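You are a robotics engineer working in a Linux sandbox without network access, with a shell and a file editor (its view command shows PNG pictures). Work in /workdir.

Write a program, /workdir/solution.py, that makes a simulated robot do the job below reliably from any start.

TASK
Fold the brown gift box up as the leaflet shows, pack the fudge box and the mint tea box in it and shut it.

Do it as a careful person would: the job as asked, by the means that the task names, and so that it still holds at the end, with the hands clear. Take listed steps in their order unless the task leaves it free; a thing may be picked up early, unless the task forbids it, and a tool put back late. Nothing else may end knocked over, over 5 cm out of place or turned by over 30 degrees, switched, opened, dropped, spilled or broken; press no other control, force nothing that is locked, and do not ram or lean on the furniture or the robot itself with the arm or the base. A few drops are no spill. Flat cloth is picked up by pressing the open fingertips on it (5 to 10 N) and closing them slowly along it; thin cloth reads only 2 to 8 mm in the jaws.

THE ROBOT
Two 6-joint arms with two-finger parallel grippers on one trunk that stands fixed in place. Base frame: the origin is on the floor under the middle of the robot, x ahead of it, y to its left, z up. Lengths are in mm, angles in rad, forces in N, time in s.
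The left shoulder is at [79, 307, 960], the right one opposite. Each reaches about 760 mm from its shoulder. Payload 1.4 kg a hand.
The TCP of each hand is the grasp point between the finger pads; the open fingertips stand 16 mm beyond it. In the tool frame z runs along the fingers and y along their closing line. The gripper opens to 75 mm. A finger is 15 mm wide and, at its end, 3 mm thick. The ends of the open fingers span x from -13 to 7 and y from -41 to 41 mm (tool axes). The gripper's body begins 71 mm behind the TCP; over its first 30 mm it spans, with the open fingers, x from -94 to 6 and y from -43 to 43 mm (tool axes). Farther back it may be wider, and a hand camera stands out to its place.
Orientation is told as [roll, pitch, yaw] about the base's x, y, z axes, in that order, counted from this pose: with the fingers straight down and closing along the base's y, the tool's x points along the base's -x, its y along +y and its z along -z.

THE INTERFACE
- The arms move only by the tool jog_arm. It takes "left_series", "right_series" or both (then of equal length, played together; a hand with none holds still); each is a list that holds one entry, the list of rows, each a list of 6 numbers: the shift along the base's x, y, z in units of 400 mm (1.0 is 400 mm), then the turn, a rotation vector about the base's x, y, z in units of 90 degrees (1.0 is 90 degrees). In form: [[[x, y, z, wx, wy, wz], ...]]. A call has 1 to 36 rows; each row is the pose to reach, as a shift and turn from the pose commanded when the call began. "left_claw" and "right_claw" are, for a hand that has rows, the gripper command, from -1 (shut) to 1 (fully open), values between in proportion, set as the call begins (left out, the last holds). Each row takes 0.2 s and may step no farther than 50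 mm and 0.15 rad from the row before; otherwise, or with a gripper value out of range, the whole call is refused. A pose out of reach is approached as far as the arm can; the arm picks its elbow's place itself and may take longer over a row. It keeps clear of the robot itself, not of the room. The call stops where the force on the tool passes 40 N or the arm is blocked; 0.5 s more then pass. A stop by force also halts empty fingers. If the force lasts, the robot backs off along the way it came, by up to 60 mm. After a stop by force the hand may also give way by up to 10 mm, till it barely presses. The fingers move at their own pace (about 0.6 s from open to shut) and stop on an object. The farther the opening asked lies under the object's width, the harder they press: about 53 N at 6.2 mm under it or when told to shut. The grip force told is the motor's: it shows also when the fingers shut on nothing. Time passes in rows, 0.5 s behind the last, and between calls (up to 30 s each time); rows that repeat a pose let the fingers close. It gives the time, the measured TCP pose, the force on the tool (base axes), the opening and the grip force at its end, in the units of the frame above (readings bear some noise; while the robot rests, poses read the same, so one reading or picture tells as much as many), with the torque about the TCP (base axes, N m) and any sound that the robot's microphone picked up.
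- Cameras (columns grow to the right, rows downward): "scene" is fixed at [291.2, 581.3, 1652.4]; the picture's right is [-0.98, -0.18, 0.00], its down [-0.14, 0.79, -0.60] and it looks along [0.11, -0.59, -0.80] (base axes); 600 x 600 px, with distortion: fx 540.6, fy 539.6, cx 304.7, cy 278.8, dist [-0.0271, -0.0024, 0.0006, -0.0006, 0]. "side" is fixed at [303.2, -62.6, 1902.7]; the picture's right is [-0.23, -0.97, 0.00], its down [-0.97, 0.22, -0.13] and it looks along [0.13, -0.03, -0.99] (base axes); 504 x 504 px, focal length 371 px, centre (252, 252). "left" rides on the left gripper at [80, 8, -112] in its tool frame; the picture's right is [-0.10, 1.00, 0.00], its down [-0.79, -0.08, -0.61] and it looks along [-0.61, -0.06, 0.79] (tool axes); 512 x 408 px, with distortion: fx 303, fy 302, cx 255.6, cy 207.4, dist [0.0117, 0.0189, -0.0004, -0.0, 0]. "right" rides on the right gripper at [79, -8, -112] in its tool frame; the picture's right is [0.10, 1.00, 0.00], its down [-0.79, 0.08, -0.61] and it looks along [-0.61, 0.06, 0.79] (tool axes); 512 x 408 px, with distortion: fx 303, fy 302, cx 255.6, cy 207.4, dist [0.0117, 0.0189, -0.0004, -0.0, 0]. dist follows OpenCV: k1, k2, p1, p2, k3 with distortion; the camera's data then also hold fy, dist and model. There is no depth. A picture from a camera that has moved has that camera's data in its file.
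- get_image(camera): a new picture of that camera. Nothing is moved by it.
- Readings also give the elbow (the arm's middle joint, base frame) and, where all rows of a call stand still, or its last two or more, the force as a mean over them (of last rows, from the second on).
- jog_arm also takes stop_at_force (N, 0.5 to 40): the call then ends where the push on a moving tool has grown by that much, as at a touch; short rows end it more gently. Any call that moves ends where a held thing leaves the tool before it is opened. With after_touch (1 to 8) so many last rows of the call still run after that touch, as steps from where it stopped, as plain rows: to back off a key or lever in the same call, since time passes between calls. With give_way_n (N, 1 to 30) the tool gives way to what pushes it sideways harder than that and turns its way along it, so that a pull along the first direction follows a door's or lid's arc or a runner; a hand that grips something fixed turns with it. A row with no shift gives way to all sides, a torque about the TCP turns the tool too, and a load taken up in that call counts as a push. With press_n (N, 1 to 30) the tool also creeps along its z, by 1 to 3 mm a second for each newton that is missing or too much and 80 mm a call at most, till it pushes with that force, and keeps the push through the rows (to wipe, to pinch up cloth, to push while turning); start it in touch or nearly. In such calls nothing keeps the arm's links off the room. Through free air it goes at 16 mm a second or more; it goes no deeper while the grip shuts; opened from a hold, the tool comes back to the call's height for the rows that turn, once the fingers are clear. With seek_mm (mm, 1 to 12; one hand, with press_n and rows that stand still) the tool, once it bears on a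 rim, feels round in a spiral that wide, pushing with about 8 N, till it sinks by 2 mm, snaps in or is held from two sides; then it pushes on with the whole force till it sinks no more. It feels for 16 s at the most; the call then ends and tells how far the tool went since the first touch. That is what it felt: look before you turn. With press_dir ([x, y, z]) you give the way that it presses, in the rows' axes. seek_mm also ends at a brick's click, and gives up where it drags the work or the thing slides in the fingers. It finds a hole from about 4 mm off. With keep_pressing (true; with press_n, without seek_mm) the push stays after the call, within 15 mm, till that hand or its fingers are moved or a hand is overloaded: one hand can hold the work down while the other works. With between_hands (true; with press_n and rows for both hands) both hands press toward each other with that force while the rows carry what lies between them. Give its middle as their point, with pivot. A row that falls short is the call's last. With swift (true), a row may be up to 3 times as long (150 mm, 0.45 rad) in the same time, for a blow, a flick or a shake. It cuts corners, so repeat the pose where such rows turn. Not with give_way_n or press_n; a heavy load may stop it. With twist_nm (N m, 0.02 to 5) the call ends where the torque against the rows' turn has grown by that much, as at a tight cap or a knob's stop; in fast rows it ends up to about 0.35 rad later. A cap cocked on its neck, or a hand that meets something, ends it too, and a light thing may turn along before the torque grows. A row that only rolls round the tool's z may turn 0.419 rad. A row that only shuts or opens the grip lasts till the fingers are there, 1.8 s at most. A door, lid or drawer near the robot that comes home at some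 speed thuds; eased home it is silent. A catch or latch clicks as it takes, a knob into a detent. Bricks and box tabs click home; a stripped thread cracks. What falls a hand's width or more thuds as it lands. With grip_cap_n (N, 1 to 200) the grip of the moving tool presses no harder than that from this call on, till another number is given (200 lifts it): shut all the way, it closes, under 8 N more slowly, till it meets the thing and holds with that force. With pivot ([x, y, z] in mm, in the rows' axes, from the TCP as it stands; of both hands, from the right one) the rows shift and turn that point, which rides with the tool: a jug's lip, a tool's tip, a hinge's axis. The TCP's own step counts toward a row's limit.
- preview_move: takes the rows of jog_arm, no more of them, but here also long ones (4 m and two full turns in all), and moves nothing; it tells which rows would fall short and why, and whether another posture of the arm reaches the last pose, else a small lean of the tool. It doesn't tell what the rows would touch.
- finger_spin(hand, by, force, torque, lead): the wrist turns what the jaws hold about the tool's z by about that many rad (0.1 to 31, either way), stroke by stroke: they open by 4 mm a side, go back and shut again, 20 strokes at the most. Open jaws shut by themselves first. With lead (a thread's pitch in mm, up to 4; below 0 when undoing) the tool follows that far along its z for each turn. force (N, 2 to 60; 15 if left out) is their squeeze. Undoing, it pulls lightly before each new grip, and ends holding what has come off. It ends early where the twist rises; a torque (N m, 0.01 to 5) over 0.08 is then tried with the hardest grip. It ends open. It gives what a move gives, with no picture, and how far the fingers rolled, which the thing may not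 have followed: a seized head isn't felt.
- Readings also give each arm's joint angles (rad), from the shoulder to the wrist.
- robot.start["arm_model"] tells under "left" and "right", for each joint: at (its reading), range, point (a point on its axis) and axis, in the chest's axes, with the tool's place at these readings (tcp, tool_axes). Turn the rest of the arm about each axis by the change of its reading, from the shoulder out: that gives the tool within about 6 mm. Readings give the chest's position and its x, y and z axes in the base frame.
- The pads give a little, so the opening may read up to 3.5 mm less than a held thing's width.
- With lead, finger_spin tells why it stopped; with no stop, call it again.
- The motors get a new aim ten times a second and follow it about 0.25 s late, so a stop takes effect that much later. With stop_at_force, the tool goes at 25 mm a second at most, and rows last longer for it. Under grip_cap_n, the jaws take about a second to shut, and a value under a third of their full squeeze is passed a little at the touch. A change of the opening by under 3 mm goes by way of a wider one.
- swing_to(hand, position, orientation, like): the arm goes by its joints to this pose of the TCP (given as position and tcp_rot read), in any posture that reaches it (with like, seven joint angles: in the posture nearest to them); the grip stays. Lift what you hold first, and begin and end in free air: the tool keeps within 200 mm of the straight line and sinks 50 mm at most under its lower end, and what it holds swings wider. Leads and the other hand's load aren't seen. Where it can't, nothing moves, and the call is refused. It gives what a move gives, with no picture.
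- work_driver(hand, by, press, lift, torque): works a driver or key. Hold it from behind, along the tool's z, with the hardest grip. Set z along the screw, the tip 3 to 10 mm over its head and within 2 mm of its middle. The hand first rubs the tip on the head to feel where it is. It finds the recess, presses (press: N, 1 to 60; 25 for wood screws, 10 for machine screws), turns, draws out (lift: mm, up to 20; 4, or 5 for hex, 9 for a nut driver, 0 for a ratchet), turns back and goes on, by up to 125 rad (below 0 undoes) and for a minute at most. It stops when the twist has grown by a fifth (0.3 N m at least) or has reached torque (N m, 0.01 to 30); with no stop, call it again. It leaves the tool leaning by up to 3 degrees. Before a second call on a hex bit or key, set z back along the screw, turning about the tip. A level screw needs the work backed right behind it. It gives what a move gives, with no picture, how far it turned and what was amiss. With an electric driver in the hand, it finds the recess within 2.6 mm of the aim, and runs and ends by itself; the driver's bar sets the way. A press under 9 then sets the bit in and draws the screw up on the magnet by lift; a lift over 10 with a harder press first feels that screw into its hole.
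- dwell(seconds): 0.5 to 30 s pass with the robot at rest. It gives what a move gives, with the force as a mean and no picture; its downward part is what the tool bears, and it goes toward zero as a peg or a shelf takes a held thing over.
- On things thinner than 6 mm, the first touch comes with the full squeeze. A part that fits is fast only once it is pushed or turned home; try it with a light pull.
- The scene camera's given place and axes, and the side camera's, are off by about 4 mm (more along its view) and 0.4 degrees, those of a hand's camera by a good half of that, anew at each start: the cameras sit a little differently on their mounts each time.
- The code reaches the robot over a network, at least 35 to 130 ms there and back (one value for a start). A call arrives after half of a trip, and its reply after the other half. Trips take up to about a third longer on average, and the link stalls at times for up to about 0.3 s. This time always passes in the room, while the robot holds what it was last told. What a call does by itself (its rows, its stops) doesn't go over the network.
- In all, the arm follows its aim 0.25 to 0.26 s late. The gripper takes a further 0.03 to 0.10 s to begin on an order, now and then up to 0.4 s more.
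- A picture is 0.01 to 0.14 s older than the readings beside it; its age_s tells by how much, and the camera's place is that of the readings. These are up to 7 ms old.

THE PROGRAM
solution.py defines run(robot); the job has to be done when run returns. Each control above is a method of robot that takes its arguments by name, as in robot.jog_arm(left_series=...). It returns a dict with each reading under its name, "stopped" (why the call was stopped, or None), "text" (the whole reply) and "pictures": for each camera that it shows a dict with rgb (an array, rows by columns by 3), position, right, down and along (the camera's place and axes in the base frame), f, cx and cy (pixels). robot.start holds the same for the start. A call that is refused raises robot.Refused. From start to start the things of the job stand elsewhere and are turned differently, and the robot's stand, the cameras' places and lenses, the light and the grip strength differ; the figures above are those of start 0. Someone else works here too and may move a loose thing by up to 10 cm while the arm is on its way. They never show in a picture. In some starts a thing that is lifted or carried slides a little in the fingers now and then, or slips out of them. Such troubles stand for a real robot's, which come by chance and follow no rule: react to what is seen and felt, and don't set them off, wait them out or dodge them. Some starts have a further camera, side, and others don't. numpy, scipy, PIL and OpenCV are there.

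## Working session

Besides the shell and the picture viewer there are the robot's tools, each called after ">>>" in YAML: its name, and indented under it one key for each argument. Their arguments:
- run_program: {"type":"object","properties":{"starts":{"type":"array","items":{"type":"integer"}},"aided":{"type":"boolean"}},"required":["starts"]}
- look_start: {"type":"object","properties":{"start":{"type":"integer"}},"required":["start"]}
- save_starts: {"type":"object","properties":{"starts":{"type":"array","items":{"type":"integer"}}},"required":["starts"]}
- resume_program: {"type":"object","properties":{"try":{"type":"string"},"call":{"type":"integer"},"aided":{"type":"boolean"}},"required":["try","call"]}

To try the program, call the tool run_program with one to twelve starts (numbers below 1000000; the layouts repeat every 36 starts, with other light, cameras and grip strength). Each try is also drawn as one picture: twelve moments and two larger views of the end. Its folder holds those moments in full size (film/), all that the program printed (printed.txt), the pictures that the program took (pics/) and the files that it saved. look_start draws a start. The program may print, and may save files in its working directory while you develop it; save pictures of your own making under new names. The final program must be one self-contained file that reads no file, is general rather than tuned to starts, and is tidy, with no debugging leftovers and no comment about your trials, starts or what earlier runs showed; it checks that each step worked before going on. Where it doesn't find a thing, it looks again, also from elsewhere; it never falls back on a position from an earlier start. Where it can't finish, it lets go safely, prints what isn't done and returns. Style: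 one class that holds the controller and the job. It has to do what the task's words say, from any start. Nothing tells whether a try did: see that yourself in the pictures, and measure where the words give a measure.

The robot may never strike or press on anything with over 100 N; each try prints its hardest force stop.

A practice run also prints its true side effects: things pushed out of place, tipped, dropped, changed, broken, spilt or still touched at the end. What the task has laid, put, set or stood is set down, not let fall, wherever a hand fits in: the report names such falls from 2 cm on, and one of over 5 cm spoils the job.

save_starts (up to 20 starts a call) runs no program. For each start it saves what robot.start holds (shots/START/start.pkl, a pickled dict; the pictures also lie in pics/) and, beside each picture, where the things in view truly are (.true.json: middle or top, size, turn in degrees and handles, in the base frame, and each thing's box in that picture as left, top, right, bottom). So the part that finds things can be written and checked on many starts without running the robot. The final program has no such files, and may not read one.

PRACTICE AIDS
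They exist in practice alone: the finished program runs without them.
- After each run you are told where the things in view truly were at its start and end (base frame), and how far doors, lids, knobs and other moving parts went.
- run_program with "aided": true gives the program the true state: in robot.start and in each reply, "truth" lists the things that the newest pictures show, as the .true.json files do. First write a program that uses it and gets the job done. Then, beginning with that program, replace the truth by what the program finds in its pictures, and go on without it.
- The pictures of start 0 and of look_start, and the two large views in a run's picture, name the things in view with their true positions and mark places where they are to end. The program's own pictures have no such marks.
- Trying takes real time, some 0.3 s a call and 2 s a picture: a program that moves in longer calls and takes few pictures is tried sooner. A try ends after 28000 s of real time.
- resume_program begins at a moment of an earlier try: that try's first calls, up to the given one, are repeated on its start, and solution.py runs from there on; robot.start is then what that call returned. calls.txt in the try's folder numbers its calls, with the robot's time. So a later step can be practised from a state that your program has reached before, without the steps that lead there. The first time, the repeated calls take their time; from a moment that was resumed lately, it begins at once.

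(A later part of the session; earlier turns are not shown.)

>>> resume_program:
  try: "041_start14"
  call: 233
  aided: true

```text
start 14: the program ran to its end; ended at 439 s after 22 calls; force stops 0; side effects: welcome box left back ear is still touched; picture: runs/042_start14/film.png
truly, at the start (base frame, mm): brown gift box middle [305.0, -44.0, 741.0], turned -75.0 degrees; fudge box middle [209.0, 333.0, 750.0], turned -4.0 degrees; brown gift box inside top [309.0, -43.0, 743.0], turned -75.0 degrees; mint tea box middle [247.0, -374.0, 750.0], turned 145.0 degrees; brown gift box left outer wall middle [268.0, 87.0, 741.0], turned to 0.0 degrees (shut 90.0, open 0.0); brown gift box left back ear middle [362.0, 105.0, 741.0], turned to 0.0 degrees (shut 90.0, open 0.0); brown gift box left wall top middle [259.0, 122.0, 741.0], turned to 0.0 degrees (shut 90.0, open 0.0); brown gift box left inner wall middle [249.0, 156.0, 741.0], turned to 0.0 degrees (shut 90.0, open 0.0); brown gift box back wall middle [398.0, -18.0, 741.0], turned to -0.0 degrees (shut 90.0, open 0.0); brown gift box left front ear middle [179.0, 55.0, 741.0], turned to -0.0 degrees (shut 90.0, open 0.0); brown gift box left lid wing middle [459.0, 119.0, 741.0], turned to 0.0 degrees (shut 90.0, open 0.0); brown gift box right front ear middle [247.0, -193.0, 741.0], turned to -0.0 degrees (shut 90.0, open 0.0); brown gift box right outer wall middle [341.0, -175.0, 741.0], turned to 0.0 degrees (shut 90.0, open 0.0); brown gift box right wall top middle [351.0, -210.0, 741.0], turned to 0.0 degrees (shut 90.0, open 0.0); brown gift box front wall middle [212.0, -70.0, 741.0], turned to 0.0 degrees (shut 90.0, open 0.0); brown gift box lid middle [489.0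, 7.0, 741.0], turned to -0.0 degrees (shut 90.0, open 0.0)
truly, at the end (base frame, mm): brown gift box middle [412.0, 2.0, 742.0], turned -84.0 degrees; fudge box middle [209.0, 333.0, 750.0], turned -4.0 degrees; brown gift box inside top [416.0, 2.0, 743.0], turned -84.0 degrees; mint tea box middle [247.0, -374.0, 750.0], turned 145.0 degrees; brown gift box left back ear middle [439.0, 104.0, 774.0], turned to 90.7 degrees (shut 90.0, open 0.0); brown gift box left front ear middle [365.0, 96.0, 775.0], turned to 93.0 degrees (shut 90.0, open 0.0); brown gift box right wall top middle [422.0, -98.0, 807.0], turned to 79.7 degrees (shut 90.0, open 0.0); brown gift box right lid wing middle [492.0, -107.0, 870.0], turned to 0.0 degrees (shut 90.0, open 0.0); brown gift box left outer wall middle [399.0, 137.0, 742.0], turned to 0.1 degrees (shut 90.0, open 0.0); brown gift box right inner wall middle [422.0, -94.0, 776.0], turned to 99.6 degrees (shut 90.0, open 0.0); brown gift box right outer wall middle [422.0, -101.0, 774.0], turned to 89.6 degrees (shut 90.0, open 0.0); brown gift box right back ear middle [458.0, -94.0, 774.0], turned to 89.6 degrees (shut 90.0, open 0.0); brown gift box left wall top middle [396.0, 173.0, 742.0], turned to 0.5 degrees (shut 90.0, open 0.0); brown gift box right front ear middle [384.0, -102.0, 775.0], turned to 89.5 degrees (shut 90.0, open 0.0); brown gift box left lid wing middle [469.0, 124.0, 870.0], turned to 1.0 degrees (shut 90.0, open 0.0); brown gift box lid middle [481.0, 8.0, 869.0], turned to 0.1 degrees (shut 90.0, open 0.0)
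truly, parts that move: brown gift box left outer wall turns from 90 (shut) to 0 (open) degrees: 0 at the start, 0 to 0.1 on the way, 0.1 at the end; brown gift box left back ear turns from 90 (shut) to 0 (open) degrees: 0 at the start, 0 to 92.5 on the way, 90.7 at the end; brown gift box left wall top turns from 90 (shut) to 0 (open) degrees: 0 at the start, 0 to 0.5 on the way, 0.5 at the end; brown gift box left inner wall turns from 90 (shut) to 0 (open) degrees: 0 at the start, 0 to 20.5 on the way, 20.5 at the end; brown gift box back wall turns from 90 (shut) to 0 (open) degrees: -0 at the start, -0 to 87.7 on the way, 87.7 at the end; brown gift box left front ear turns from 90 (shut) to 0 (open) degrees: -0 at the start, -0 to 93.1 on the way, 93 at the end; brown gift box left lid wing turns from 90 (shut) to 0 (open) degrees: 0 at the start, 0 to 1.1 on the way, 1 at the end; brown gift box right front ear turns from 90 (shut) to 0 (open) degrees: -0 at the start, -0 to 94.5 on the way, 89.5 at the end
inwa=22.7 Rouwa=48.6 box[407, 2, 742]4/0
#239 roll 60 R[13 97 77] e[-2  5 -2] a1 F[-4  3  2] g74.3 | bawa=86.3 Rinwa=51.6 Rouwa=90.4 Rwato=14.7 box[407, 2, 742]4/0
#240 roll 90 R[16 83 65] e[1 0 5] a0 F[0 1 3] g66.2 | bawa=86.4 Rinwa=74.8 Rouwa=90.5 Rwato=13.5 box[407, 2, 742]4/0
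#241 roll 120 R[19 81 53] e[ 4 -2  7] a1 F[0 2 3] g50.5 | bawa=86.5 Rinwa=102.2 Rouwa=90.4 Rwato=13.0 box[407, 2, 742]4/0
#242 roll 150 R[19 90 38] e[4 0 6] a1 F[0 0 3] g34.7 | bawa=86.7 Rinwa=135.3 Rouwa=89.2 Rwato=9.2 box[407, 3, 742]4/0
   #243 NOTE ['stopped in row 4 (right hand): the held thing left the tool; the commanded pose is now the measured one']
#244 roll 170 R[20 97 33] e[ 5 -1  7] a2 F[-1  0  5] g17.4 | bawa=86.9 Rinwa=128.9 Rouwa=90.4 Rwato=37.6 box[408, 3, 741]4/0
== rolled call 244 t=420 bawa=86.9 Rinwa=128.9 Rouwa=90.4 Rwato=37.6 box[408, 3, 741]4/0
#245 loose R[ 27 101  31] e[-1  1  5] a0 F[-4  4  4] g10.1 | bawa=86.9 Rinwa=123.8 Rouwa=90.5 Rwato=53.0 box[412, 2, 741]6/0
   #246 NOTE ['stopped in row 6 (right hand): the held thing left the tool; the commanded pose is now the measured one']
#247 press 16 L[19 97 39] e[ 3 -1  2] a2 F[-3  2 18] g2.3 R[ 31 101  21] e[3 1 2] a1 F[-2 -1 19] g9.2 | bawa=87.3 Rinwa=113.7 Rouwa=90.3 Rwato=66.2 box[412, 2, 741]6/0
#248 press 24 L[19 97 40] e[ 4 -1  2] a2 F[-2  0 16] g2.3 R[ 29 103  19] e[1 3 1] a1 F[-1  0 23] g9.3 | bawa=87.3 Rinwa=109.0 Rouwa=89.9 Rwato=71.1 box[412, 2, 741]6/0
#249 press 32 L[19 97 40] e[ 4 -1  2] a2 F[-2  1 16] g2.3 R[ 29 103  16] e[ 0  3 -2] a1 F[ 1 -1 27] g9.6 | bawa=87.4 Rinwa=101.6 Rouwa=89.7 Rwato=78.7 box[412, 2, 741]6/0
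   #250 NOTE ['heard: click, click']
#250 gap 8.6 7.1 L[19 97 40] e[ 4 -1  2] a2 F[-2  1 15] g2.3 R[ 28 103  16] e[ 0  3 -3] a1 F[ 1  0 28] g9.6 | bawa=87.5 Rinwa=100.1 Rouwa=89.7 Rwato=80.2 box[412, 2, 741]6/0
#251 gap 7.8 13.7 L[19 97 40] e[ 4 -1  2] a2 F[-2  0 15] g2.3 R[ 29 104  16] e[ 1  4 -3] a1 F[ 0 -1 28] g9.3 | bawa=87.5 Rinwa=100.0 Rouwa=89.8 Rwato=80.3 box[412, 2, 741]6/0
#252 gap 7 18.8 L[19 98 39] e[ 3 -1  1] a2 F[-2  1 16] g2.3 R[ 29 104  16] e[ 1  4 -3] a1 F[ 0 -1 28] g9.2 | bawa=87.6 Rinwa=100.0 Rouwa=89.9 Rwato=80.3 box[412, 2, 741]6/0
#254 open R[ 28 100  18] e[ 0  0 -1] a0 F[ 0  0 -1] g30.2 | bawa=87.7 Rinwa=99.6 Rouwa=89.6 Rwato=79.7 box[412, 2, 741]6/0
#255 free R[ 34  98 105] e[ 5 -2  6] a2 F[-1  1 -1] g30.2 | bawa=87.7 Rinwa=99.6 Rouwa=89.6 Rwato=79.7 box[412, 2, 742]6/0
== side call 255 t=439 bawa=87.7 Rinwa=99.6 Rouwa=89.6 Rwato=79.7 box[412, 2, 742]6/0
```

```bash
cd /workdir && ls && wc -l src/*.py && cat src/a_head.py src/b_arm.py
```

```text
exp
pics
runs
shots
solution.py
src
start0
tools
v
  144 src/a_head.py
  191 src/b_arm.py
  362 src/c_eye.py
   37 src/d_prep.py
  285 src/e_fold.py
 1019 total
"""Folds a flat mailer box, packs two small boxes in it and shuts it.

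The box's own frame has its origin on the table under the middle of the box's floor, u toward
the lid, v to the left and z up. Lengths are in mm, forces in N, hinge angles in degrees.
"""
import re
from copy import copy
from types import SimpleNamespace

import cv2
import numpy as np
from scipy.ndimage import map_coordinates
from scipy.spatial.transform import Rotation

HANDS = ('left', 'right')
SIDE = {'left': 1, 'right': -1}
OTHER = {'left': 'right', 'right': 'left'}
TABLE = 740.0
TRUNK = (810.0, 855.0)  # the heights between which the plate under the shoulders lies
FINGERTIP = 16.0
OPEN = 75.0
DOWN = np.array([0.0, 0.0, -1.0])

# The arms: joints in use, their stiffness (N mm / rad), the lag that their friction causes, and
# the play and the share of flex that lie between the motors and the links.
JOINTS = [0, 1, 3, 4, 5, 6]
STIFFNESS = np.array([80e3, 80e3, 80e3, 10e3, 10e3, 10e3])
FRICTION = np.radians([0.4, 1.25, 0.9, 0.8, 0.6, 0.7])
PLAY = np.radians([0.13, 0.02, 0.02, 0.12, 0.12, 0.25])
FLEX = 0.07
# Spread of what the readings hide: joint offsets, sag, tool turn (degrees), tool and base shift.
HIDDEN = np.array([1, 1, 1, 2, 2, 2, 0.1, 1.5, 1.5, 2.5, 2.5, 0.5, 0.6, 0.6, 0.6, 2.5, 2.5, 2.5, 10, 10, 5])
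# A finger's outline in the tool frame, from the fingertip: x, thickness, z.
FINGER = np.array([(7, 3, 0), (-8, 3, 0), (-42, 12, -40), (-66, 17, -57), (-94, 22, -66), (-94, 22, -87),
                   (7, 22, -87)], float)
THROAT = np.array([7.0, 0.0, -78.0])  # the bar that spans the fingers' roots
APEX = (5.0, 2.1)  # the corner of a fingertip that its camera sees: x, and y beyond the pad

# Places of the left hand over the table (x, y, height, then out, ahead, yaw as in tool) for the first looks.
SURVEY = [(380, 280, 240, 0, 4, -90), (300, 300, 260, 25, 25, -30), (420, 160, 260, 10, 18, -70)]
PARK = (380, 345, 190, 12, 8, -80)
CALIBRATION = [(300, 200, 230, 20, 10, 0), (300, 130, 130, 0, 25, 0), (340, 150, 130, 35, 0, 0),
               (330, 170, 150, 45, 20, 20), (390, 250, 120, 55, 10, 0), (370, 130, 150, 10, 10, 50),
               (430, 170, 140, 10, 10, -45), (380, 210, 110, 25, 0, -90), (400, 150, 170, 0, 0, -110),
               (320, 200, 190, 10, 0, -60)]

CELL = 5.0
MAP_X, MAP_Y = np.meshgrid(np.arange(0, 1050, CELL), np.arange(-700, 700, CELL), indexing='ij')


def vec(*values):
    return np.array(values, float)


def unit(v):
    return np.asarray(v, float) / np.linalg.norm(v)


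def expm(w):
    return Rotation.from_rotvec(w).as_matrix()


def logm(matrix):
    return Rotation.from_matrix(matrix).as_rotvec()


def turn(axis, degrees):
    return expm(np.eye(3)['xyz'.index(axis)] * np.radians(degrees))


def cos(degrees):
    return np.cos(np.radians(degrees))


def sin(degrees):
    return np.sin(np.radians(degrees))


def tool(out=0, ahead=0, yaw=0):
    """A left hand's axes: fingers down, turned by yaw, then leaning back and out to its side."""
    return turn('x', -out) @ turn('y', -ahead) @ turn('z', yaw) @ np.diag([-1.0, 1.0, -1.0])


def blank_panels():
    """The blank's panels, parents first: name -> parent, point on the hinge, its axis, outline."""
    def both(half):
        return half + [(u, -v) for u, v in reversed(half)]

    panels = {
        'floor': (None, (0, 0), (1, 0), both([(-64, 103.3), (64, 103.3)])),
        'front wall': ('floor', (-64, 0), (0, 1),
                       both([(-64, 100), (-128.7, 100), (-128.7, 11), (-121, 8), (-117.7, 1)])),
        'back wall': ('floor', (64, 0), (0, -1), both([(64, 100), (129, 100)])),
        'lid': ('back wall', (129, 0), (0, -1), both([(129, 92), (253.3, 92)])),
        'tuck flap': ('lid', (253.3, 0), (0, -1), both([(253.3, 88), (293, 88), (303, 85.3), (310.3, 78), (313, 68)])),
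    }
    ear = [(126, 100), (124, 135), (111, 160), (70, 160), (67, 157), (67, 100)]
    for hand, s in SIDE.items():
        for name, parent, hinge, outline in (
                ('front ear', 'front wall', 99.9, [(-u, v) for u, v in ear]),
                ('back ear', 'back wall', 99.9, ear),
                ('outer wall', 'floor', 103.3, [(-65, 103.3), (-65, 168.3), (65, 168.3), (65, 103.3)]),
                ('wall top', hand + ' outer wall', 168.3, [(-62, 168.3), (-62, 175), (62, 175), (62, 168.3)]),
                ('inner wall', hand + ' wall top', 175,
                 [(-62, 175), (-58, 238), (-46, 238), (-44, 241), (-24, 241), (-22, 238), (22, 238), (24, 241),
                  (44, 241), (46, 238), (58, 238), (62, 175)]),
                ('lid wing', 'lid', 92.1,
                 [(130, 92), (133, 103), (141, 118), (155, 131), (184, 148), (227, 148), (247, 92)])):
            panels[f'{hand} {name}'] = (parent, (0, s * hinge), (s, 0), [(u, s * v) for u, v in outline])
    return panels


PANELS = blank_panels()
LEAFLET = (420, 193, 275)
ITEMS = {'fudge box': (110, 52, 20), 'mint tea box': (100, 55, 20)}


class GiftBoxPacker:
    """Drives the two arms, reads the cameras and does the job step by step."""

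    def __init__(self, robot):
        self.robot = robot
        self.reading = robot.start
        self.fixed = {name: np.zeros(6) for name in robot.start['pictures'] if name not in HANDS}
        self.tones = {}
        self.arms = {}
        for hand in HANDS:
            model, chest = robot.start['arm_model'][hand], np.array(robot.start['chest position'])
            axis = np.array(model['axis'])[JOINTS]
            axes = Rotation.from_matrix(np.array(model['tool_axes']).T).as_matrix()
            self.arms[hand] = SimpleNamespace(
                zero=np.array(model['at'])[JOINTS], limits=np.array(model['range'])[JOINTS],
                point=np.array(model['point'])[JOINTS] + chest, axis=axis / np.linalg.norm(axis, axis=1)[:, None],
                tip=np.array(model['tcp']) + chest + FINGERTIP * axes[:, 2], axes=axes,
                errors=np.zeros(len(HIDDEN)), doubt=np.diag(HIDDEN ** 2.0), camera_shift=np.zeros(3),
                lag=np.zeros(6), rise=0.0, bears=np.zeros(3))
            self.forget_command(hand)
        self.unsure = False
        self.box = np.zeros(3)
        self.angles = dict.fromkeys(PANELS, 0.0)
        self.table = None
        self.leaflet = None
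        self.items = {}

    # ------------------------------------------------------------------ the arms

    def motors(self, hand):
        return np.array(self.reading[hand + '_joint angles'])[JOINTS]

    def joints(self, hand):
        return self.motors(hand) - self.arms[hand].lag

    def gap(self, hand):
        return self.reading[hand + '_finger_gap']

    def forget_command(self, hand):
        """At the start and after a stop the robot is commanded to where it stands."""
        arm = self.arms[hand]
        axes = Rotation.from_euler('xyz', self.reading[hand + '_tcp_rot']).as_matrix() @ tool()
        arm.sent = np.array(self.reading[hand + '_position']), axes
        arm.aim, arm.heading, arm.side, arm.push = self.joints(hand), np.zeros(6), np.zeros(6), np.zeros(3)

    def chain(self, hand, q):
        """The fingertip, the tool's axes and the joints' axes and points, as the readings have them."""
        arm = self.arms[hand]
        rotation, shift, axis, point = np.eye(3), np.zeros(3), [], []
        for own_axis, own_point, step in zip(arm.axis, arm.point, expm(arm.axis * (q - arm.zero)[:, None])):
            axis.append(rotation @ own_axis)
            point.append(rotation @ own_point + shift)
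            shift = shift + rotation @ (own_point - step @ own_point)
            rotation = rotation @ step
        return rotation @ arm.tip + shift, rotation @ arm.axes, np.array(axis), np.array(point)

    def error_model(self, hand, q):
        """Also the Jacobian, and how each hidden error shifts and turns the fingertip."""
        tip, axes, axis, point = self.chain(hand, q)
        jacobian = np.r_[np.cross(axis, tip - point).T, axis.T]
        load = np.cross(axis, tip + axes @ vec(-44, 0, -126) - point)[:, 2] / 300
        none, degree = np.zeros((3, 3)), np.radians(1)
        effect = np.c_[degree * jacobian, degree * jacobian * load, np.r_[none, degree * axes], np.r_[axes, none],
                       np.r_[np.eye(3), none]]
        return tip, axes, jacobian, effect

    def true_pose(self, hand, q=None):
        tip, axes, jacobian, effect = self.error_model(hand, self.joints(hand) if q is None else q)
        error = effect @ self.arms[hand].errors
        return tip + error[:3], expm(error[3:]) @ axes, jacobian

    def solve(self, hand, tip, axes, q):
        """Joint angles near q that bring the true fingertip to this pose, or None."""
        scale = vec(300, 300, 300, 1, 1, 1)
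        for _ in range(60):
            now, now_axes, jacobian = self.true_pose(hand, q)
            miss = np.r_[tip - now, logm(axes @ now_axes.T)] / scale
            if np.abs(miss).max() < 4e-4:
                limits = self.arms[hand].limits
                return q if min((q - limits[:, 0]).min(), (limits[:, 1] - q).min()) > 0.025 else None
            jacobian = jacobian / scale[:, None]
            step = jacobian.T @ np.linalg.solve(jacobian @ jacobian.T + 1e-4 * np.eye(6), miss)
            q = q + step * min(1, 0.4 / np.abs(step).max())
        return None

    def posture(self, hand, tip, axes):
        """Joint angles for a pose, with the elbow up, whatever the arm's present ones are."""
        arm = self.arms[hand]
        wrist = tip + axes @ vec(-44, 0, -182) - arm.point[0]
        bearing = np.arctan2(wrist[1], wrist[0]) * np.sign(arm.axis[0, 2])
        for roll in (0, -1.3, 1.3):
            q = self.solve(hand, tip, axes, vec(bearing, 0.6, 1.6, 0.6, 1.57, roll))
            if q is not None:
                return q
        return None

    def move(self, ways, step=30.0, gaps=None, rest=0, **options):
        """Takes each hand along its way: poses of (fingertip, axes, push that it exerts there).

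        A hand that holds the box down meanwhile leans against the other hand's sideways push.
        """
        ways = {hand: way if isinstance(way, list) else [way] for hand, way in ways.items()}
        last = {hand: self.true_pose(hand, self.arms[hand].aim)[:2] + (self.arms[hand].push,) for hand in ways}
        paths = {hand: [] for hand in ways}
        for i in range(max(map(len, ways.values()))):
            goal = {hand: way[min(i, len(way) - 1)] for hand, way in ways.items()}
            change = {hand: (goal[hand][0] - tip, logm(goal[hand][1] @ axes.T), goal[hand][2] - push)
                      for hand, (tip, axes, push) in last.items()}
            count = max(int(np.linalg.norm(part) / size + 0.95) for parts in change.values()
                        for part, size in zip(parts, (step, min(0.12, step / 100), 4))) or 1
            for hand, (tip, axes, push) in last.items():
                shift, spin, more = change[hand]
                for share in np.arange(1, count + 1) / count:
                    q = self.solve(hand, tip + share * shift, expm(share * spin) @ axes,
                                   paths[hand][-1][0] if paths[hand] else self.arms[hand].aim)
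                    if q is None:
                        raise RuntimeError(f'the {hand} arm cannot reach {(tip + share * shift).round()}')
                    paths[hand].append((q, push + share * more))
            last = goal
        for hand in list(paths):
            holder = self.arms[OTHER[hand]]
            if OTHER[hand] not in paths and holder.push[2] < -10:
                paths[OTHER[hand]] = [(holder.aim, np.r_[-0.7 * push[:2], holder.push[2]]) for _, push in paths[hand]]
        self.play({hand: path + path[-1:] * rest for hand, path in paths.items()}, gaps, **options)

    def swing(self, goals, gaps=None):
        """Takes each hand to its pose through free air, by its joints."""
        ends = {hand: self.posture(hand, *goal[:2]) for hand, goal in goals.items()}
        for hand, q in ends.items():
            if q is None:
                raise RuntimeError(f'the {hand} arm cannot reach {goals[hand][0].round()}')
        count = int(max(np.abs(q - self.arms[hand].aim).max() for hand, q in ends.items()) / 0.1) + 2
        shares = (1 - np.cos(np.linspace(0, np.pi, count + 1)[1:])) / 2
        self.play({hand: [(self.arms[hand].aim + share * (q - self.arms[hand].aim), np.zeros(3)) for share in shares]
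                   for hand, q in ends.items()}, gaps)

    def grip(self, gaps, rows=3, **options):
        self.play({hand: [(self.arms[hand].aim, self.arms[hand].push)] * rows for hand in gaps}, gaps, **options)

    def wait(self, seconds):
        self.reading = self.robot.dwell(seconds=seconds)

    def renew_command(self):
        """After a stop the commanded poses are unsure: commands both hands, in free air, to where they are."""
        for hand in HANDS if self.unsure else ():
            self.forget_command(hand)
            self.reading = self.robot.swing_to(
                hand=hand, position=list(self.reading[hand + '_position']),
                orientation=list(self.reading[hand + '_tcp_rot']), like=list(self.reading[hand + '_joint angles']))
        self.unsure = False

    def play(self, paths, gaps=None, firm=True, **options):
        """Plays joint paths, aiming beyond them by what the joints' friction and the push take away.

        Card that slips between the fingers ends a call; the rest of the paths is then played anew.
        """
        count = len(next(iter(paths.values())))
        poses = {hand: [self.arms[hand].sent] * (count + 1) for hand in HANDS}
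        for hand, path in paths.items():
            arm, anchor = self.arms[hand], self.joints(hand)
            for i, (q, push) in enumerate(path):
                moves = np.abs(q - anchor) > np.radians(0.12)
                arm.heading = np.where(moves, np.sign(q - anchor), arm.heading / 2)
                anchor, arm.side = np.where(moves, q, anchor), np.where(moves, arm.heading, arm.side)
                _, axes, jacobian = self.true_pose(hand, q)
                give = np.r_[push, np.cross(axes @ arm.bears, push)] @ jacobian / STIFFNESS
                arm.lag = arm.side * PLAY + FLEX * give
                tip, axes = self.chain(hand, q + arm.lag + arm.heading * FRICTION + give)[:2]
                poses[hand][i + 1] = tip - FINGERTIP * axes[:, 2], axes
                arm.aim, arm.push = q, push
        rows, sources = {hand: [] for hand in HANDS}, []
        for i in range(count):
            change = {hand: (way[i + 1][0] - way[i][0], logm(way[i + 1][1] @ way[i][1].T))
                      for hand, way in poses.items()}
            parts = 1 + int(max(max(np.linalg.norm(shift) / 48, np.linalg.norm(spin) / 0.145)
                                for shift, spin in change.values()))
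            sources += [i] * parts
            for hand, (shift, spin) in change.items():
                rows[hand] += [(poses[hand][i][0] + share * shift, expm(share * spin) @ poses[hand][i][1])
                               for share in np.arange(1, parts + 1) / parts]
        for hand, gap in (gaps or {}).items():
            options[hand + '_claw'] = float(np.clip(2 * gap / OPEN - 1, -1, 1))
        for first in range(0, len(sources), 36):
            series = {}
            for hand, arm in self.arms.items():
                batch = rows[hand][first:first + 36]
                series[hand + '_series'] = [[np.r_[(place - arm.sent[0]) / 400,
                                                   logm(axes @ arm.sent[1].T) / (np.pi / 2)].tolist()
                                             for place, axes in batch]]
                arm.sent = batch[-1]
            self.reading = self.robot.jog_arm(**series, **options)
            reason = self.reading['stopped'] or ('out of reach' if 'out of reach' in self.reading['text'] else None)
            if not reason:
                continue
            whole = {hand: paths.get(hand, [(arm.aim, arm.push)] * count) for hand, arm in self.arms.items()}
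            for hand in HANDS:
                self.forget_command(hand)
            self.unsure = True
            row = re.search(r'row (\d+).*left the tool', reason)
            if firm and row:
                done = sources[min(first + int(row[1]), len(sources) - 1)]
                self.play({hand: path[done:] for hand, path in whole.items()}, **options)
            elif firm:
                raise RuntimeError(f'the arms stopped: {reason}')
            return

    def at(self, hand, tip, axes, push=(0, 0, 0), box=None):
        """A pose that is told in the box's frame for the left hand; the right hand's is its mirror image."""
        x, y, yaw = self.box if box is None else box
        mirror = np.diag([1.0, SIDE[hand], 1.0])
        frame = turn('z', yaw) @ mirror
        return vec(x, y, TABLE + self.arms[hand].rise) + frame @ tip, frame @ axes @ mirror, frame @ push

    def place_of(self, hand):
        """Where the fingertip is in the box's frame, told as for the left hand."""
        origin, _, _ = self.at(hand, (0, 0, 0), np.eye(3))
        return turn('z', -self.box[2]) @ (self.true_pose(hand)[0] - origin) * vec(1, SIDE[hand], 1)
```

```bash
cd /workdir && cat src/e_fold.py src/d_prep.py
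```

```text
    # ------------------------------------------------------------------ holding and moving the box

    def touch(self, hand, point, axes, way, push=(0, 0, 0), gap=0.0, box=None):
        """The pose in which the fingers' end, coming along this way, just meets a point."""
        corners = np.array([(x, s * (gap / 2 + 3), 0) for x in (-8, 6) for s in (1, -1)]) @ axes.T
        weights = np.exp(corners @ unit(way) / 1.5)
        return self.at(hand, point - weights @ corners / weights.sum(), axes, push, box)

    def pad(self, hand, point, axes, finger, push=(0, 0, 0), gap=OPEN):
        """The pose in which the end of one finger's pad is at a point; finger is 1 or -1 along the tool's y."""
        return self.at(hand, point - axes[:, 1] * finger * gap / 2, axes, push)

    def hold(self, hand, spot, axes, force=20.0, above=60):
        """Sets a shut hand on the card from above and leaves it pressing there."""
        def pose(height, push=0.0):
            return self.touch(hand, vec(*spot, 3) - axes[:, 2] * (height - 3), axes, DOWN, push * DOWN)

        self.move({hand: [pose(above), pose(12)]}, gaps={hand: 0})
        self.move({hand: [pose(3), pose(3, force)]}, step=5)

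    def feel_table(self, hand, pose):
        """Goes to a pose in which a finger should just touch the table, presses lightly and learns where it does."""
        tip, axes, _ = pose
        self.move({hand: [(tip + (0, 0, 10), axes, np.zeros(3)), pose, (tip, axes, 6 * DOWN)]}, step=12, rest=1)
        self.arms[hand].rise += np.clip(self.true_pose(hand)[0][2] - tip[2], -8, 8)
        self.trace(f'felt {self.arms[hand].rise:.1f}')

    def lift(self, hand, height=60, **options):
        """Takes a hand straight up."""
        tip, axes, _ = self.true_pose(hand, self.arms[hand].aim)
        self.move({hand: [(tip, axes, np.zeros(3)), (tip + (0, 0, height), axes, np.zeros(3))]}, **options)

    def drag(self, goal, spots, force=7.0, above=60):
        """Slides the box to a new pose under two fingertips; spots are their places in the box's frame."""
        def poses(box, height, push=0.0, pull=np.zeros(3)):
            return {hand: self.touch(hand, (turn('z', box[2]) @ vec(*spot, height) + (*box[:2], 0)) * (1, SIDE[hand], 1),
                                     tool(22, 8, -75), DOWN, push * DOWN + pull * (1, SIDE[hand], 1), box=np.zeros(3))
                    for hand, spot in zip(HANDS, spots)}

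        def ways(*stages):
            return {hand: [stage[hand] for stage in stages] for hand in HANDS}

        self.move(ways(poses(self.box, above), poses(self.box, 12)), gaps=dict.fromkeys(HANDS, 0))
        self.move(ways(poses(self.box, 3), poses(self.box, 3, force)), step=5)
        stages = []
        for before, box in zip(np.linspace(self.box, goal, 7), np.linspace(self.box, goal, 7)[1:]):
            start, stage = poses(before, 3), poses(box, 3, force)
            stages.append({hand: (tip, axes, push + 0.4 * force * (tip - start[hand][0]) / (np.linalg.norm(tip - start[hand][0]) + 1))
                           for hand, (tip, axes, push) in stage.items()})
        self.move(ways(*stages), step=12)
        for _ in range(3):
            misses = {hand: (tip - self.true_pose(hand)[0]) * (1, 1, 0) for hand, (tip, _, _) in stages[-1].items()}
            self.trace('drag')
            if max(map(np.linalg.norm, misses.values())) < 4:
                break
            self.move({hand: (self.true_pose(hand, self.arms[hand].aim)[0] + misses[hand], *stages[-1][hand][1:])
                       for hand in HANDS}, step=8, rest=1)
        self.move(ways(poses(goal, 3, force), poses(goal, 3), poses(goal, 15), poses(goal, above)), step=15)
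        self.box = np.array(goal, float)

    # ------------------------------------------------------------------ folding

    def trace(self, tag):
        pass

    def pinch_up(self, hand, hinge, edge, axes, angle=50, press=21.0, above=60):
        """Pinches a flat flap between its hinge and its free edge and rocks the hand, which bends the flap up."""
        hinge, edge = vec(*hinge, 3), vec(*edge, 3)
        along, width = unit(edge - hinge), np.linalg.norm(edge - hinge)
        foot = edge - (OPEN - 6) * along

        def pose(degrees, height=0.0, force=0.0, gap=OPEN):
            rock = expm(np.cross(along, -DOWN) * np.radians(degrees - tilt))
            return self.at(hand, foot + rock @ along * gap / 2 - height * DOWN, rock @ axes, force * DOWN)

        for tilt in (2.0, 2.8, 1.0, 2.0, 3.3, 0.3):
            self.move({hand: [pose(0, above), pose(0, 35)]}, gaps={hand: OPEN}, grip_cap_n=200)
            self.measure(by=hand)
            self.move({hand: [pose(0, 10), pose(0, 5), pose(0), pose(0, 0, press)]}, step=8, rest=1)
            self.grip({hand: 0}, rows=5, grip_cap_n=14)
            gap = self.gap(hand)
            self.trace('pinched')
            if gap > width - 4:
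                self.move({hand: [pose(degrees, 0, press, gap) for degrees in np.linspace(0, angle, 9)[1:]]},
                          step=8, firm=False)
                self.trace('rocked')
            if self.gap(hand) > width - 8 and gap > width - 4:
                self.move({hand: [pose(angle, 0, 4), pose(angle - 6, 0, 2), pose(angle - 12, 8), pose(angle - 25, above)]},
                          step=15, gaps={hand: OPEN}, grip_cap_n=200)
                self.renew_command()
                return
            self.lift(hand, 25, gaps={hand: self.gap(hand) + 4})
            self.renew_command()
        raise RuntimeError('a flap could not be lifted')

    def fold_front_wall(self):
        def pose(angle, pushing=True, offset=(0, 0, 0)):
            fold = turn('y', angle)
            radius = np.interp(angle, (20, 45, 90), (66, 58, 44))
            sink = np.interp(angle, (20, 45, 70), (14, 14, 0))
            force = np.interp(angle, (15, 30, 50, 135, 146), (0, 2.5, 4, 7, 10)) * pushing
            way = turn('y', max(angle, 80))[:, 2]
            return self.touch('right', vec(-64, 55, 1.5) + fold @ vec(-radius, 0, -1.5 - sink) + offset,
                              tool(28, np.interp(angle, (40, 130), (5, 25)), -90), way, force * way)

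        holding = tool(33, -5, -90)
        self.move({'right': pose(20, False, (-8, 0, 90)), 'left': self.at('left', (38, 85, 80), holding)},
                  gaps=dict.fromkeys(HANDS, 0))
        self.hold('left', (38, 35), holding, 18)
        self.measure('front wall', by='right')
        self.move({'right': [pose(20, False, (-8, 0, z)) for z in (40, 0)]})
        for angles in ((20, 30, 40, 50), (60, 70, 80, 90), (100, 110, 120, 130, 138, 146)):
            self.move({'right': [pose(angle) for angle in angles]}, step=8, rest=1)
            self.trace(angles[-1])
        self.wait(6)
        self.move({'right': [pose(angle, False) for angle in (120, 100, 80, 70)] + [pose(70, False, (0, 0, 70))]}, step=15)
        self.angles['front wall'] = 86
        self.lift('left', 90)

    def fold_back_wall(self):
        def gripping(angle, out=0.0, slant=26):
            fold = turn('y', -angle)
            ear = fold @ turn('x', np.interp(angle, (35, 70, 115, 160), (8, 0, 0, -22)))
            axes = ear @ turn('z', -slant) @ tool(90)
            return self.at('left', vec(64, 100, 1.5) + ear @ vec(42, 40 + out, 0), axes)

        def under(back, height):
            axes = turn('z', -26) @ turn('y', 4) @ tool(62)
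            return self.pad('left', vec(104 + back * sin(26), 140 + back * cos(26), height), axes, 1, gap=44)

        holding = tool(30, 10, -90)
        self.swing({'left': under(45, 60)}, {'left': 44})
        self.move({'right': self.at('right', (0, 100, 100), holding)}, gaps={'right': 0})
        self.hold('right', (15, 45), holding, 12)
        self.measure('back wall', 'left back ear')
        self.feel_table('left', under(42, 2.5))
        self.move({'left': [under(42, 9), under(30, 7.5), under(0, 8)]}, step=12)
        self.trace(14)
        self.move({'left': gripping(35)}, step=12, rest=3, gaps={'left': 0})
        self.trace(35)
        self.park('right')
        start, goal = self.box.copy(), vec(410, -45, 7)
        for angles in ((45, 55, 65, 75, 85, 95), (105, 115, 125), (135, 145, 152, 160)):
            way = []
            for angle in angles:
                self.box = start + np.clip((angle - 65) / 60, 0, 1) * (goal - start)
                way.append(gripping(angle))
            self.move({'left': way}, step=12, rest=1)
            self.trace(angle)
        self.wait(6)
        start, goal, way = self.box.copy(), vec(390, 0, 0), []
        for angle in (145, 130, 110, 95, 88):
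            self.box = start + np.clip((140 - angle) / 45, 0, 1) * (goal - start)
            way.append(gripping(angle))
        self.move({'left': way}, step=15)
        self.angles['back wall'] = 86
        self.grip({'left': 42})
        self.move({'left': [gripping(88, 30, 28), gripping(88, 60, 45)]})
        self.trace(75)

    def hold_front_wall(self, hand):
        """Grips the front wall from above, which keeps it upright and the box in its place."""
        axes = tool(33, 0, -90)

        def pose(back, press=0.0):
            return self.at(hand, vec(-65, 45, 35) - axes[:, 2] * back, axes, press * DOWN)

        self.move({hand: [pose(110), pose(55)]}, gaps={hand: 56})
        self.move({hand: pose(0)}, step=15)
        self.grip({hand: 0}, rows=4)
        self.move({hand: pose(0, 11)})
        self.trace('held')

    def hold_back_ear(self, hand):
        """Grips a folded back ear lightly and presses it down on the floor, which stands the back wall upright."""
        def pose(wall, back=0.0, press=0.0):
            axes = tool(-2, 0.75 * wall - 37, 0)
            return self.at(hand, vec(64, 100, 1.5) + turn('y', -wall) @ vec(37, 0, 48) - axes[:, 2] * back, axes, press * DOWN)

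        self.move({hand: [pose(70, 100), pose(70, 50)]}, gaps={hand: 50})
        self.move({hand: pose(70)}, step=15)
        self.grip({hand: 0.6}, rows=4)
        self.trace('ear gripped')
        self.move({hand: [pose(82, 0, 2), pose(91, 0, 4), pose(91, 0, 16)]}, step=6, rest=1)
        self.trace('ear held')

    def let_go(self, hand, gap=45):
        """Ends a hand's push, opens it and draws it back along its fingers."""
        tip, axes, _ = self.true_pose(hand, self.arms[hand].aim)
        self.move({hand: (tip, axes, np.zeros(3))})
        self.grip({hand: gap}, rows=2)
        self.move({hand: (tip - 80 * axes[:, 2], axes, np.zeros(3))}, step=20)

    def fold_ear(self, hand, wall):
        """Sweeps an ear of the front or back wall far inward with a shut hand, so that it stays square to its wall."""
        s = 1 if wall == 'back' else -1
        leans = ((45, 45, 45), (30, 33, 35), (20, 20, 34)) if s > 0 else ((28, 40, 42), (20, 12, -5), (-90, -85, -75))

        def pose(angle, pushing=True, offset=(0, 0, 0)):
            axes = tool(*(np.interp(angle, (0, 90, 150), row) for row in leans))
            way = vec(-s * cos(angle), -sin(angle), 0)
            point = vec(s * (65 - 44 * sin(angle)), 100 + 44 * cos(angle), 24) - 1.5 * way + offset
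            return self.touch(hand, point, axes, way, pushing * np.interp(angle, (0, 150), (0, 2.2)) * way)

        self.move({hand: [pose(-50, False, (0, 70, 90)), pose(-50, False, (0, 45, 25))]}, gaps={hand: 0})
        self.move({hand: [pose(angle) for angle in (-50, -25, 0, 25, 50, 75)]}, step=12)
        self.trace('half')
        self.move({hand: [pose(angle) for angle in (95, 115, 135, 152)]}, step=10, rest=1)
        self.trace('ear')
        self.wait(5)
        self.move({hand: [pose(angle, False) for angle in (125, 95, 65)] + [pose(65, False, (0, 50, 70))]}, step=15)
        self.angles[f'{hand} {wall} ear'] = 90
        self.trace('left')

    def side_point(self, outer, roll, reach):
        """A point on the inner wall's outside, and the way into the card there; roll is the turn from the outer wall."""
        top, inner = outer + roll / 4, outer + roll
        way = vec(0, -sin(inner), cos(inner))
        return vec(0, 103.3 + 65 * cos(outer) + 6.7 * cos(top) + reach * cos(inner),
                   1.5 + 65 * sin(outer) + 6.7 * sin(top) + reach * sin(inner)) - 1.5 * way, way

    def raise_side(self, hand):
        """Stands a side's outer wall up."""
        def pose(radius, angle, out, force=0.0):
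            way = vec(0, -sin(angle), cos(angle))
            point = vec(0, 103.3 + radius * cos(angle), 1.5 + radius * sin(angle)) - 1.5 * way
            return self.touch(hand, point, tool(out, 25, 0), way, force * way)

        def low(v, z, out=55):
            return self.touch(hand, vec(0, v, z), tool(out, 25, 0), DOWN)

        self.move({hand: [low(265, 50), low(262, 25)]}, gaps={hand: 0})
        self.measure(hand + ' inner wall', by=hand)
        self.feel_table(hand, low(258, 0))
        self.move({hand: [low(258, 7), low(245, 6), low(222, 6)]}, step=10)
        self.move({hand: [pose(118, 10, 55), pose(117, 20, 55, 1), pose(115, 35, 52, 1), pose(113, 50, 48, 1),
                          pose(111, 62, 45, 1), pose(109, 74, 42, 1)]}, step=12, rest=4)
        self.trace('lifted')
        self.move({hand: [pose(110, 50, 48), pose(110, 28, 55), pose(100, 14, 55), pose(76, 16, 55)]}, step=15, rest=1)
        self.trace('deep')
        self.move({hand: [pose(74, angle, 58 - angle / 5, 0.5 + angle / 60) for angle in (25, 40, 55, 70, 85, 98)]}, step=10, rest=1)
        self.trace('up')
        self.wait(5)
        self.move({hand: [pose(74, angle, 58 - angle / 5) for angle in (80, 60, 45)] + [pose(115, 48, 40)]}, step=20)
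        self.trace('rests')
        self.angles[hand + ' outer wall'] = 58

    def roll_side(self, hand):
        """Rolls the inner wall over with one finger while the other backs the outer wall, and presses it home."""
        def pose(outer, roll, out, gap, back=0.0):
            point, way = self.side_point(outer, roll, 47)
            axes = tool(out, np.interp(roll, (60, 150), (28, 45)), 0)
            return self.pad(hand, point + (15, 0, 0) - (back + np.interp(roll, (30, 100), (3, 0))) * way, axes, -1, gap=gap)

        names = [f'{hand} {name}' for name in ('outer wall', 'inner wall')]
        self.measure(*names, by=hand)
        outer, roll = (self.angles[name] for name in names)
        self.move({hand: pose(outer, roll, 38, OPEN, 20)}, gaps={hand: OPEN})
        self.move({hand: [pose(outer, roll, 38, OPEN), pose(90, max(roll, 35), 32, OPEN), pose(92, max(roll, 60), 30, OPEN)]}, step=10)
        self.trace('roll 60')
        for roll, out, gap in ((90, 26, 66), (120, 10, 50), (150, 0, 32), (170, 0, 17)):
            self.move({hand: [pose(90, roll - 12, out + 4, gap), pose(90, roll, out, gap)]}, step=8, gaps={hand: gap}, rest=1)
            self.trace(f'roll {roll}')

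    def press_home(self, hand):
        def astride(top, press=0.0):
            axes = tool(0, 45, 0)
            return self.at(hand, vec(-32, 100, top) - axes @ THROAT, axes, press * DOWN)

        self.move({hand: astride(76)}, gaps={hand: 9.3}, rest=2)
        self.trace('loose')
        self.arms[hand].bears = THROAT
        for press in (16, 24, 32):
            self.move({hand: astride(69, press)}, step=4, rest=2)
            self.trace(f'press {press}')
        for gap in (8.6, 7.8, 7):
            self.move({hand: astride(69, 32)}, gaps={hand: gap}, rest=6)
            self.trace(f'gap {gap} {self.reading[hand + "_gripper_force"]}')
        self.move({hand: astride(69)})
        self.arms[hand].bears = np.zeros(3)
        self.grip({hand: 30}, rows=3)
        self.trace('open')
        self.lift(hand, 80)
        self.trace('free')
    # ------------------------------------------------------------------ getting ready

    def hover(self, place, y=0.0):
        """Both hands, open, to this place of the left hand and to its mirror image."""
        self.swing({hand: self.at(hand, place[:3], tool(*place[3:]), box=(0, y, 0)) for hand in HANDS},
                   dict.fromkeys(HANDS, OPEN))

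    def park(self, *hands):
        """Takes hands, by way of a height over the walls, to where they are clear of the box and see it."""
        ways = {}
        for hand in hands or HANDS:
            tip, axes, _ = self.true_pose(hand, self.arms[hand].aim)
            goal = self.at(hand, PARK[:3], tool(*PARK[3:]), box=(0, self.box[1], 0))
            ways[hand] = [(tip, axes, np.zeros(3)), (np.maximum(tip, (0, -np.inf, TABLE + 100)), axes, np.zeros(3)), goal]
        self.move(ways, step=40)

    def calibrate(self):
        """Finds the flat blank and learns from it where the cameras and the fingertips truly are."""
        for place in SURVEY:
            self.hover(place)
            views = [self.look(name) for name in (*HANDS, *self.fixed)]
            if self.find_blank(views) < 0.55:
                continue
            self.align_fixed(views[2:])
            good, sightings = {hand: [] for hand in HANDS}, {hand: [] for hand in HANDS}
            for spot in CALIBRATION:
                self.hover(spot, 0.6 * self.box[1])
                for view in map(self.look, HANDS):
                    if self.learn_errors(view, sightings[view.name]):
                        good[view.name].append(view)
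            for hand in HANDS:
                self.learn_fingertips(hand, good[hand])
            self.hover(place)
            views = [self.look(name) for name in (*HANDS, *self.fixed)]
            self.map_room(views + good['left'][2:] + good['right'][2:])
            return
```

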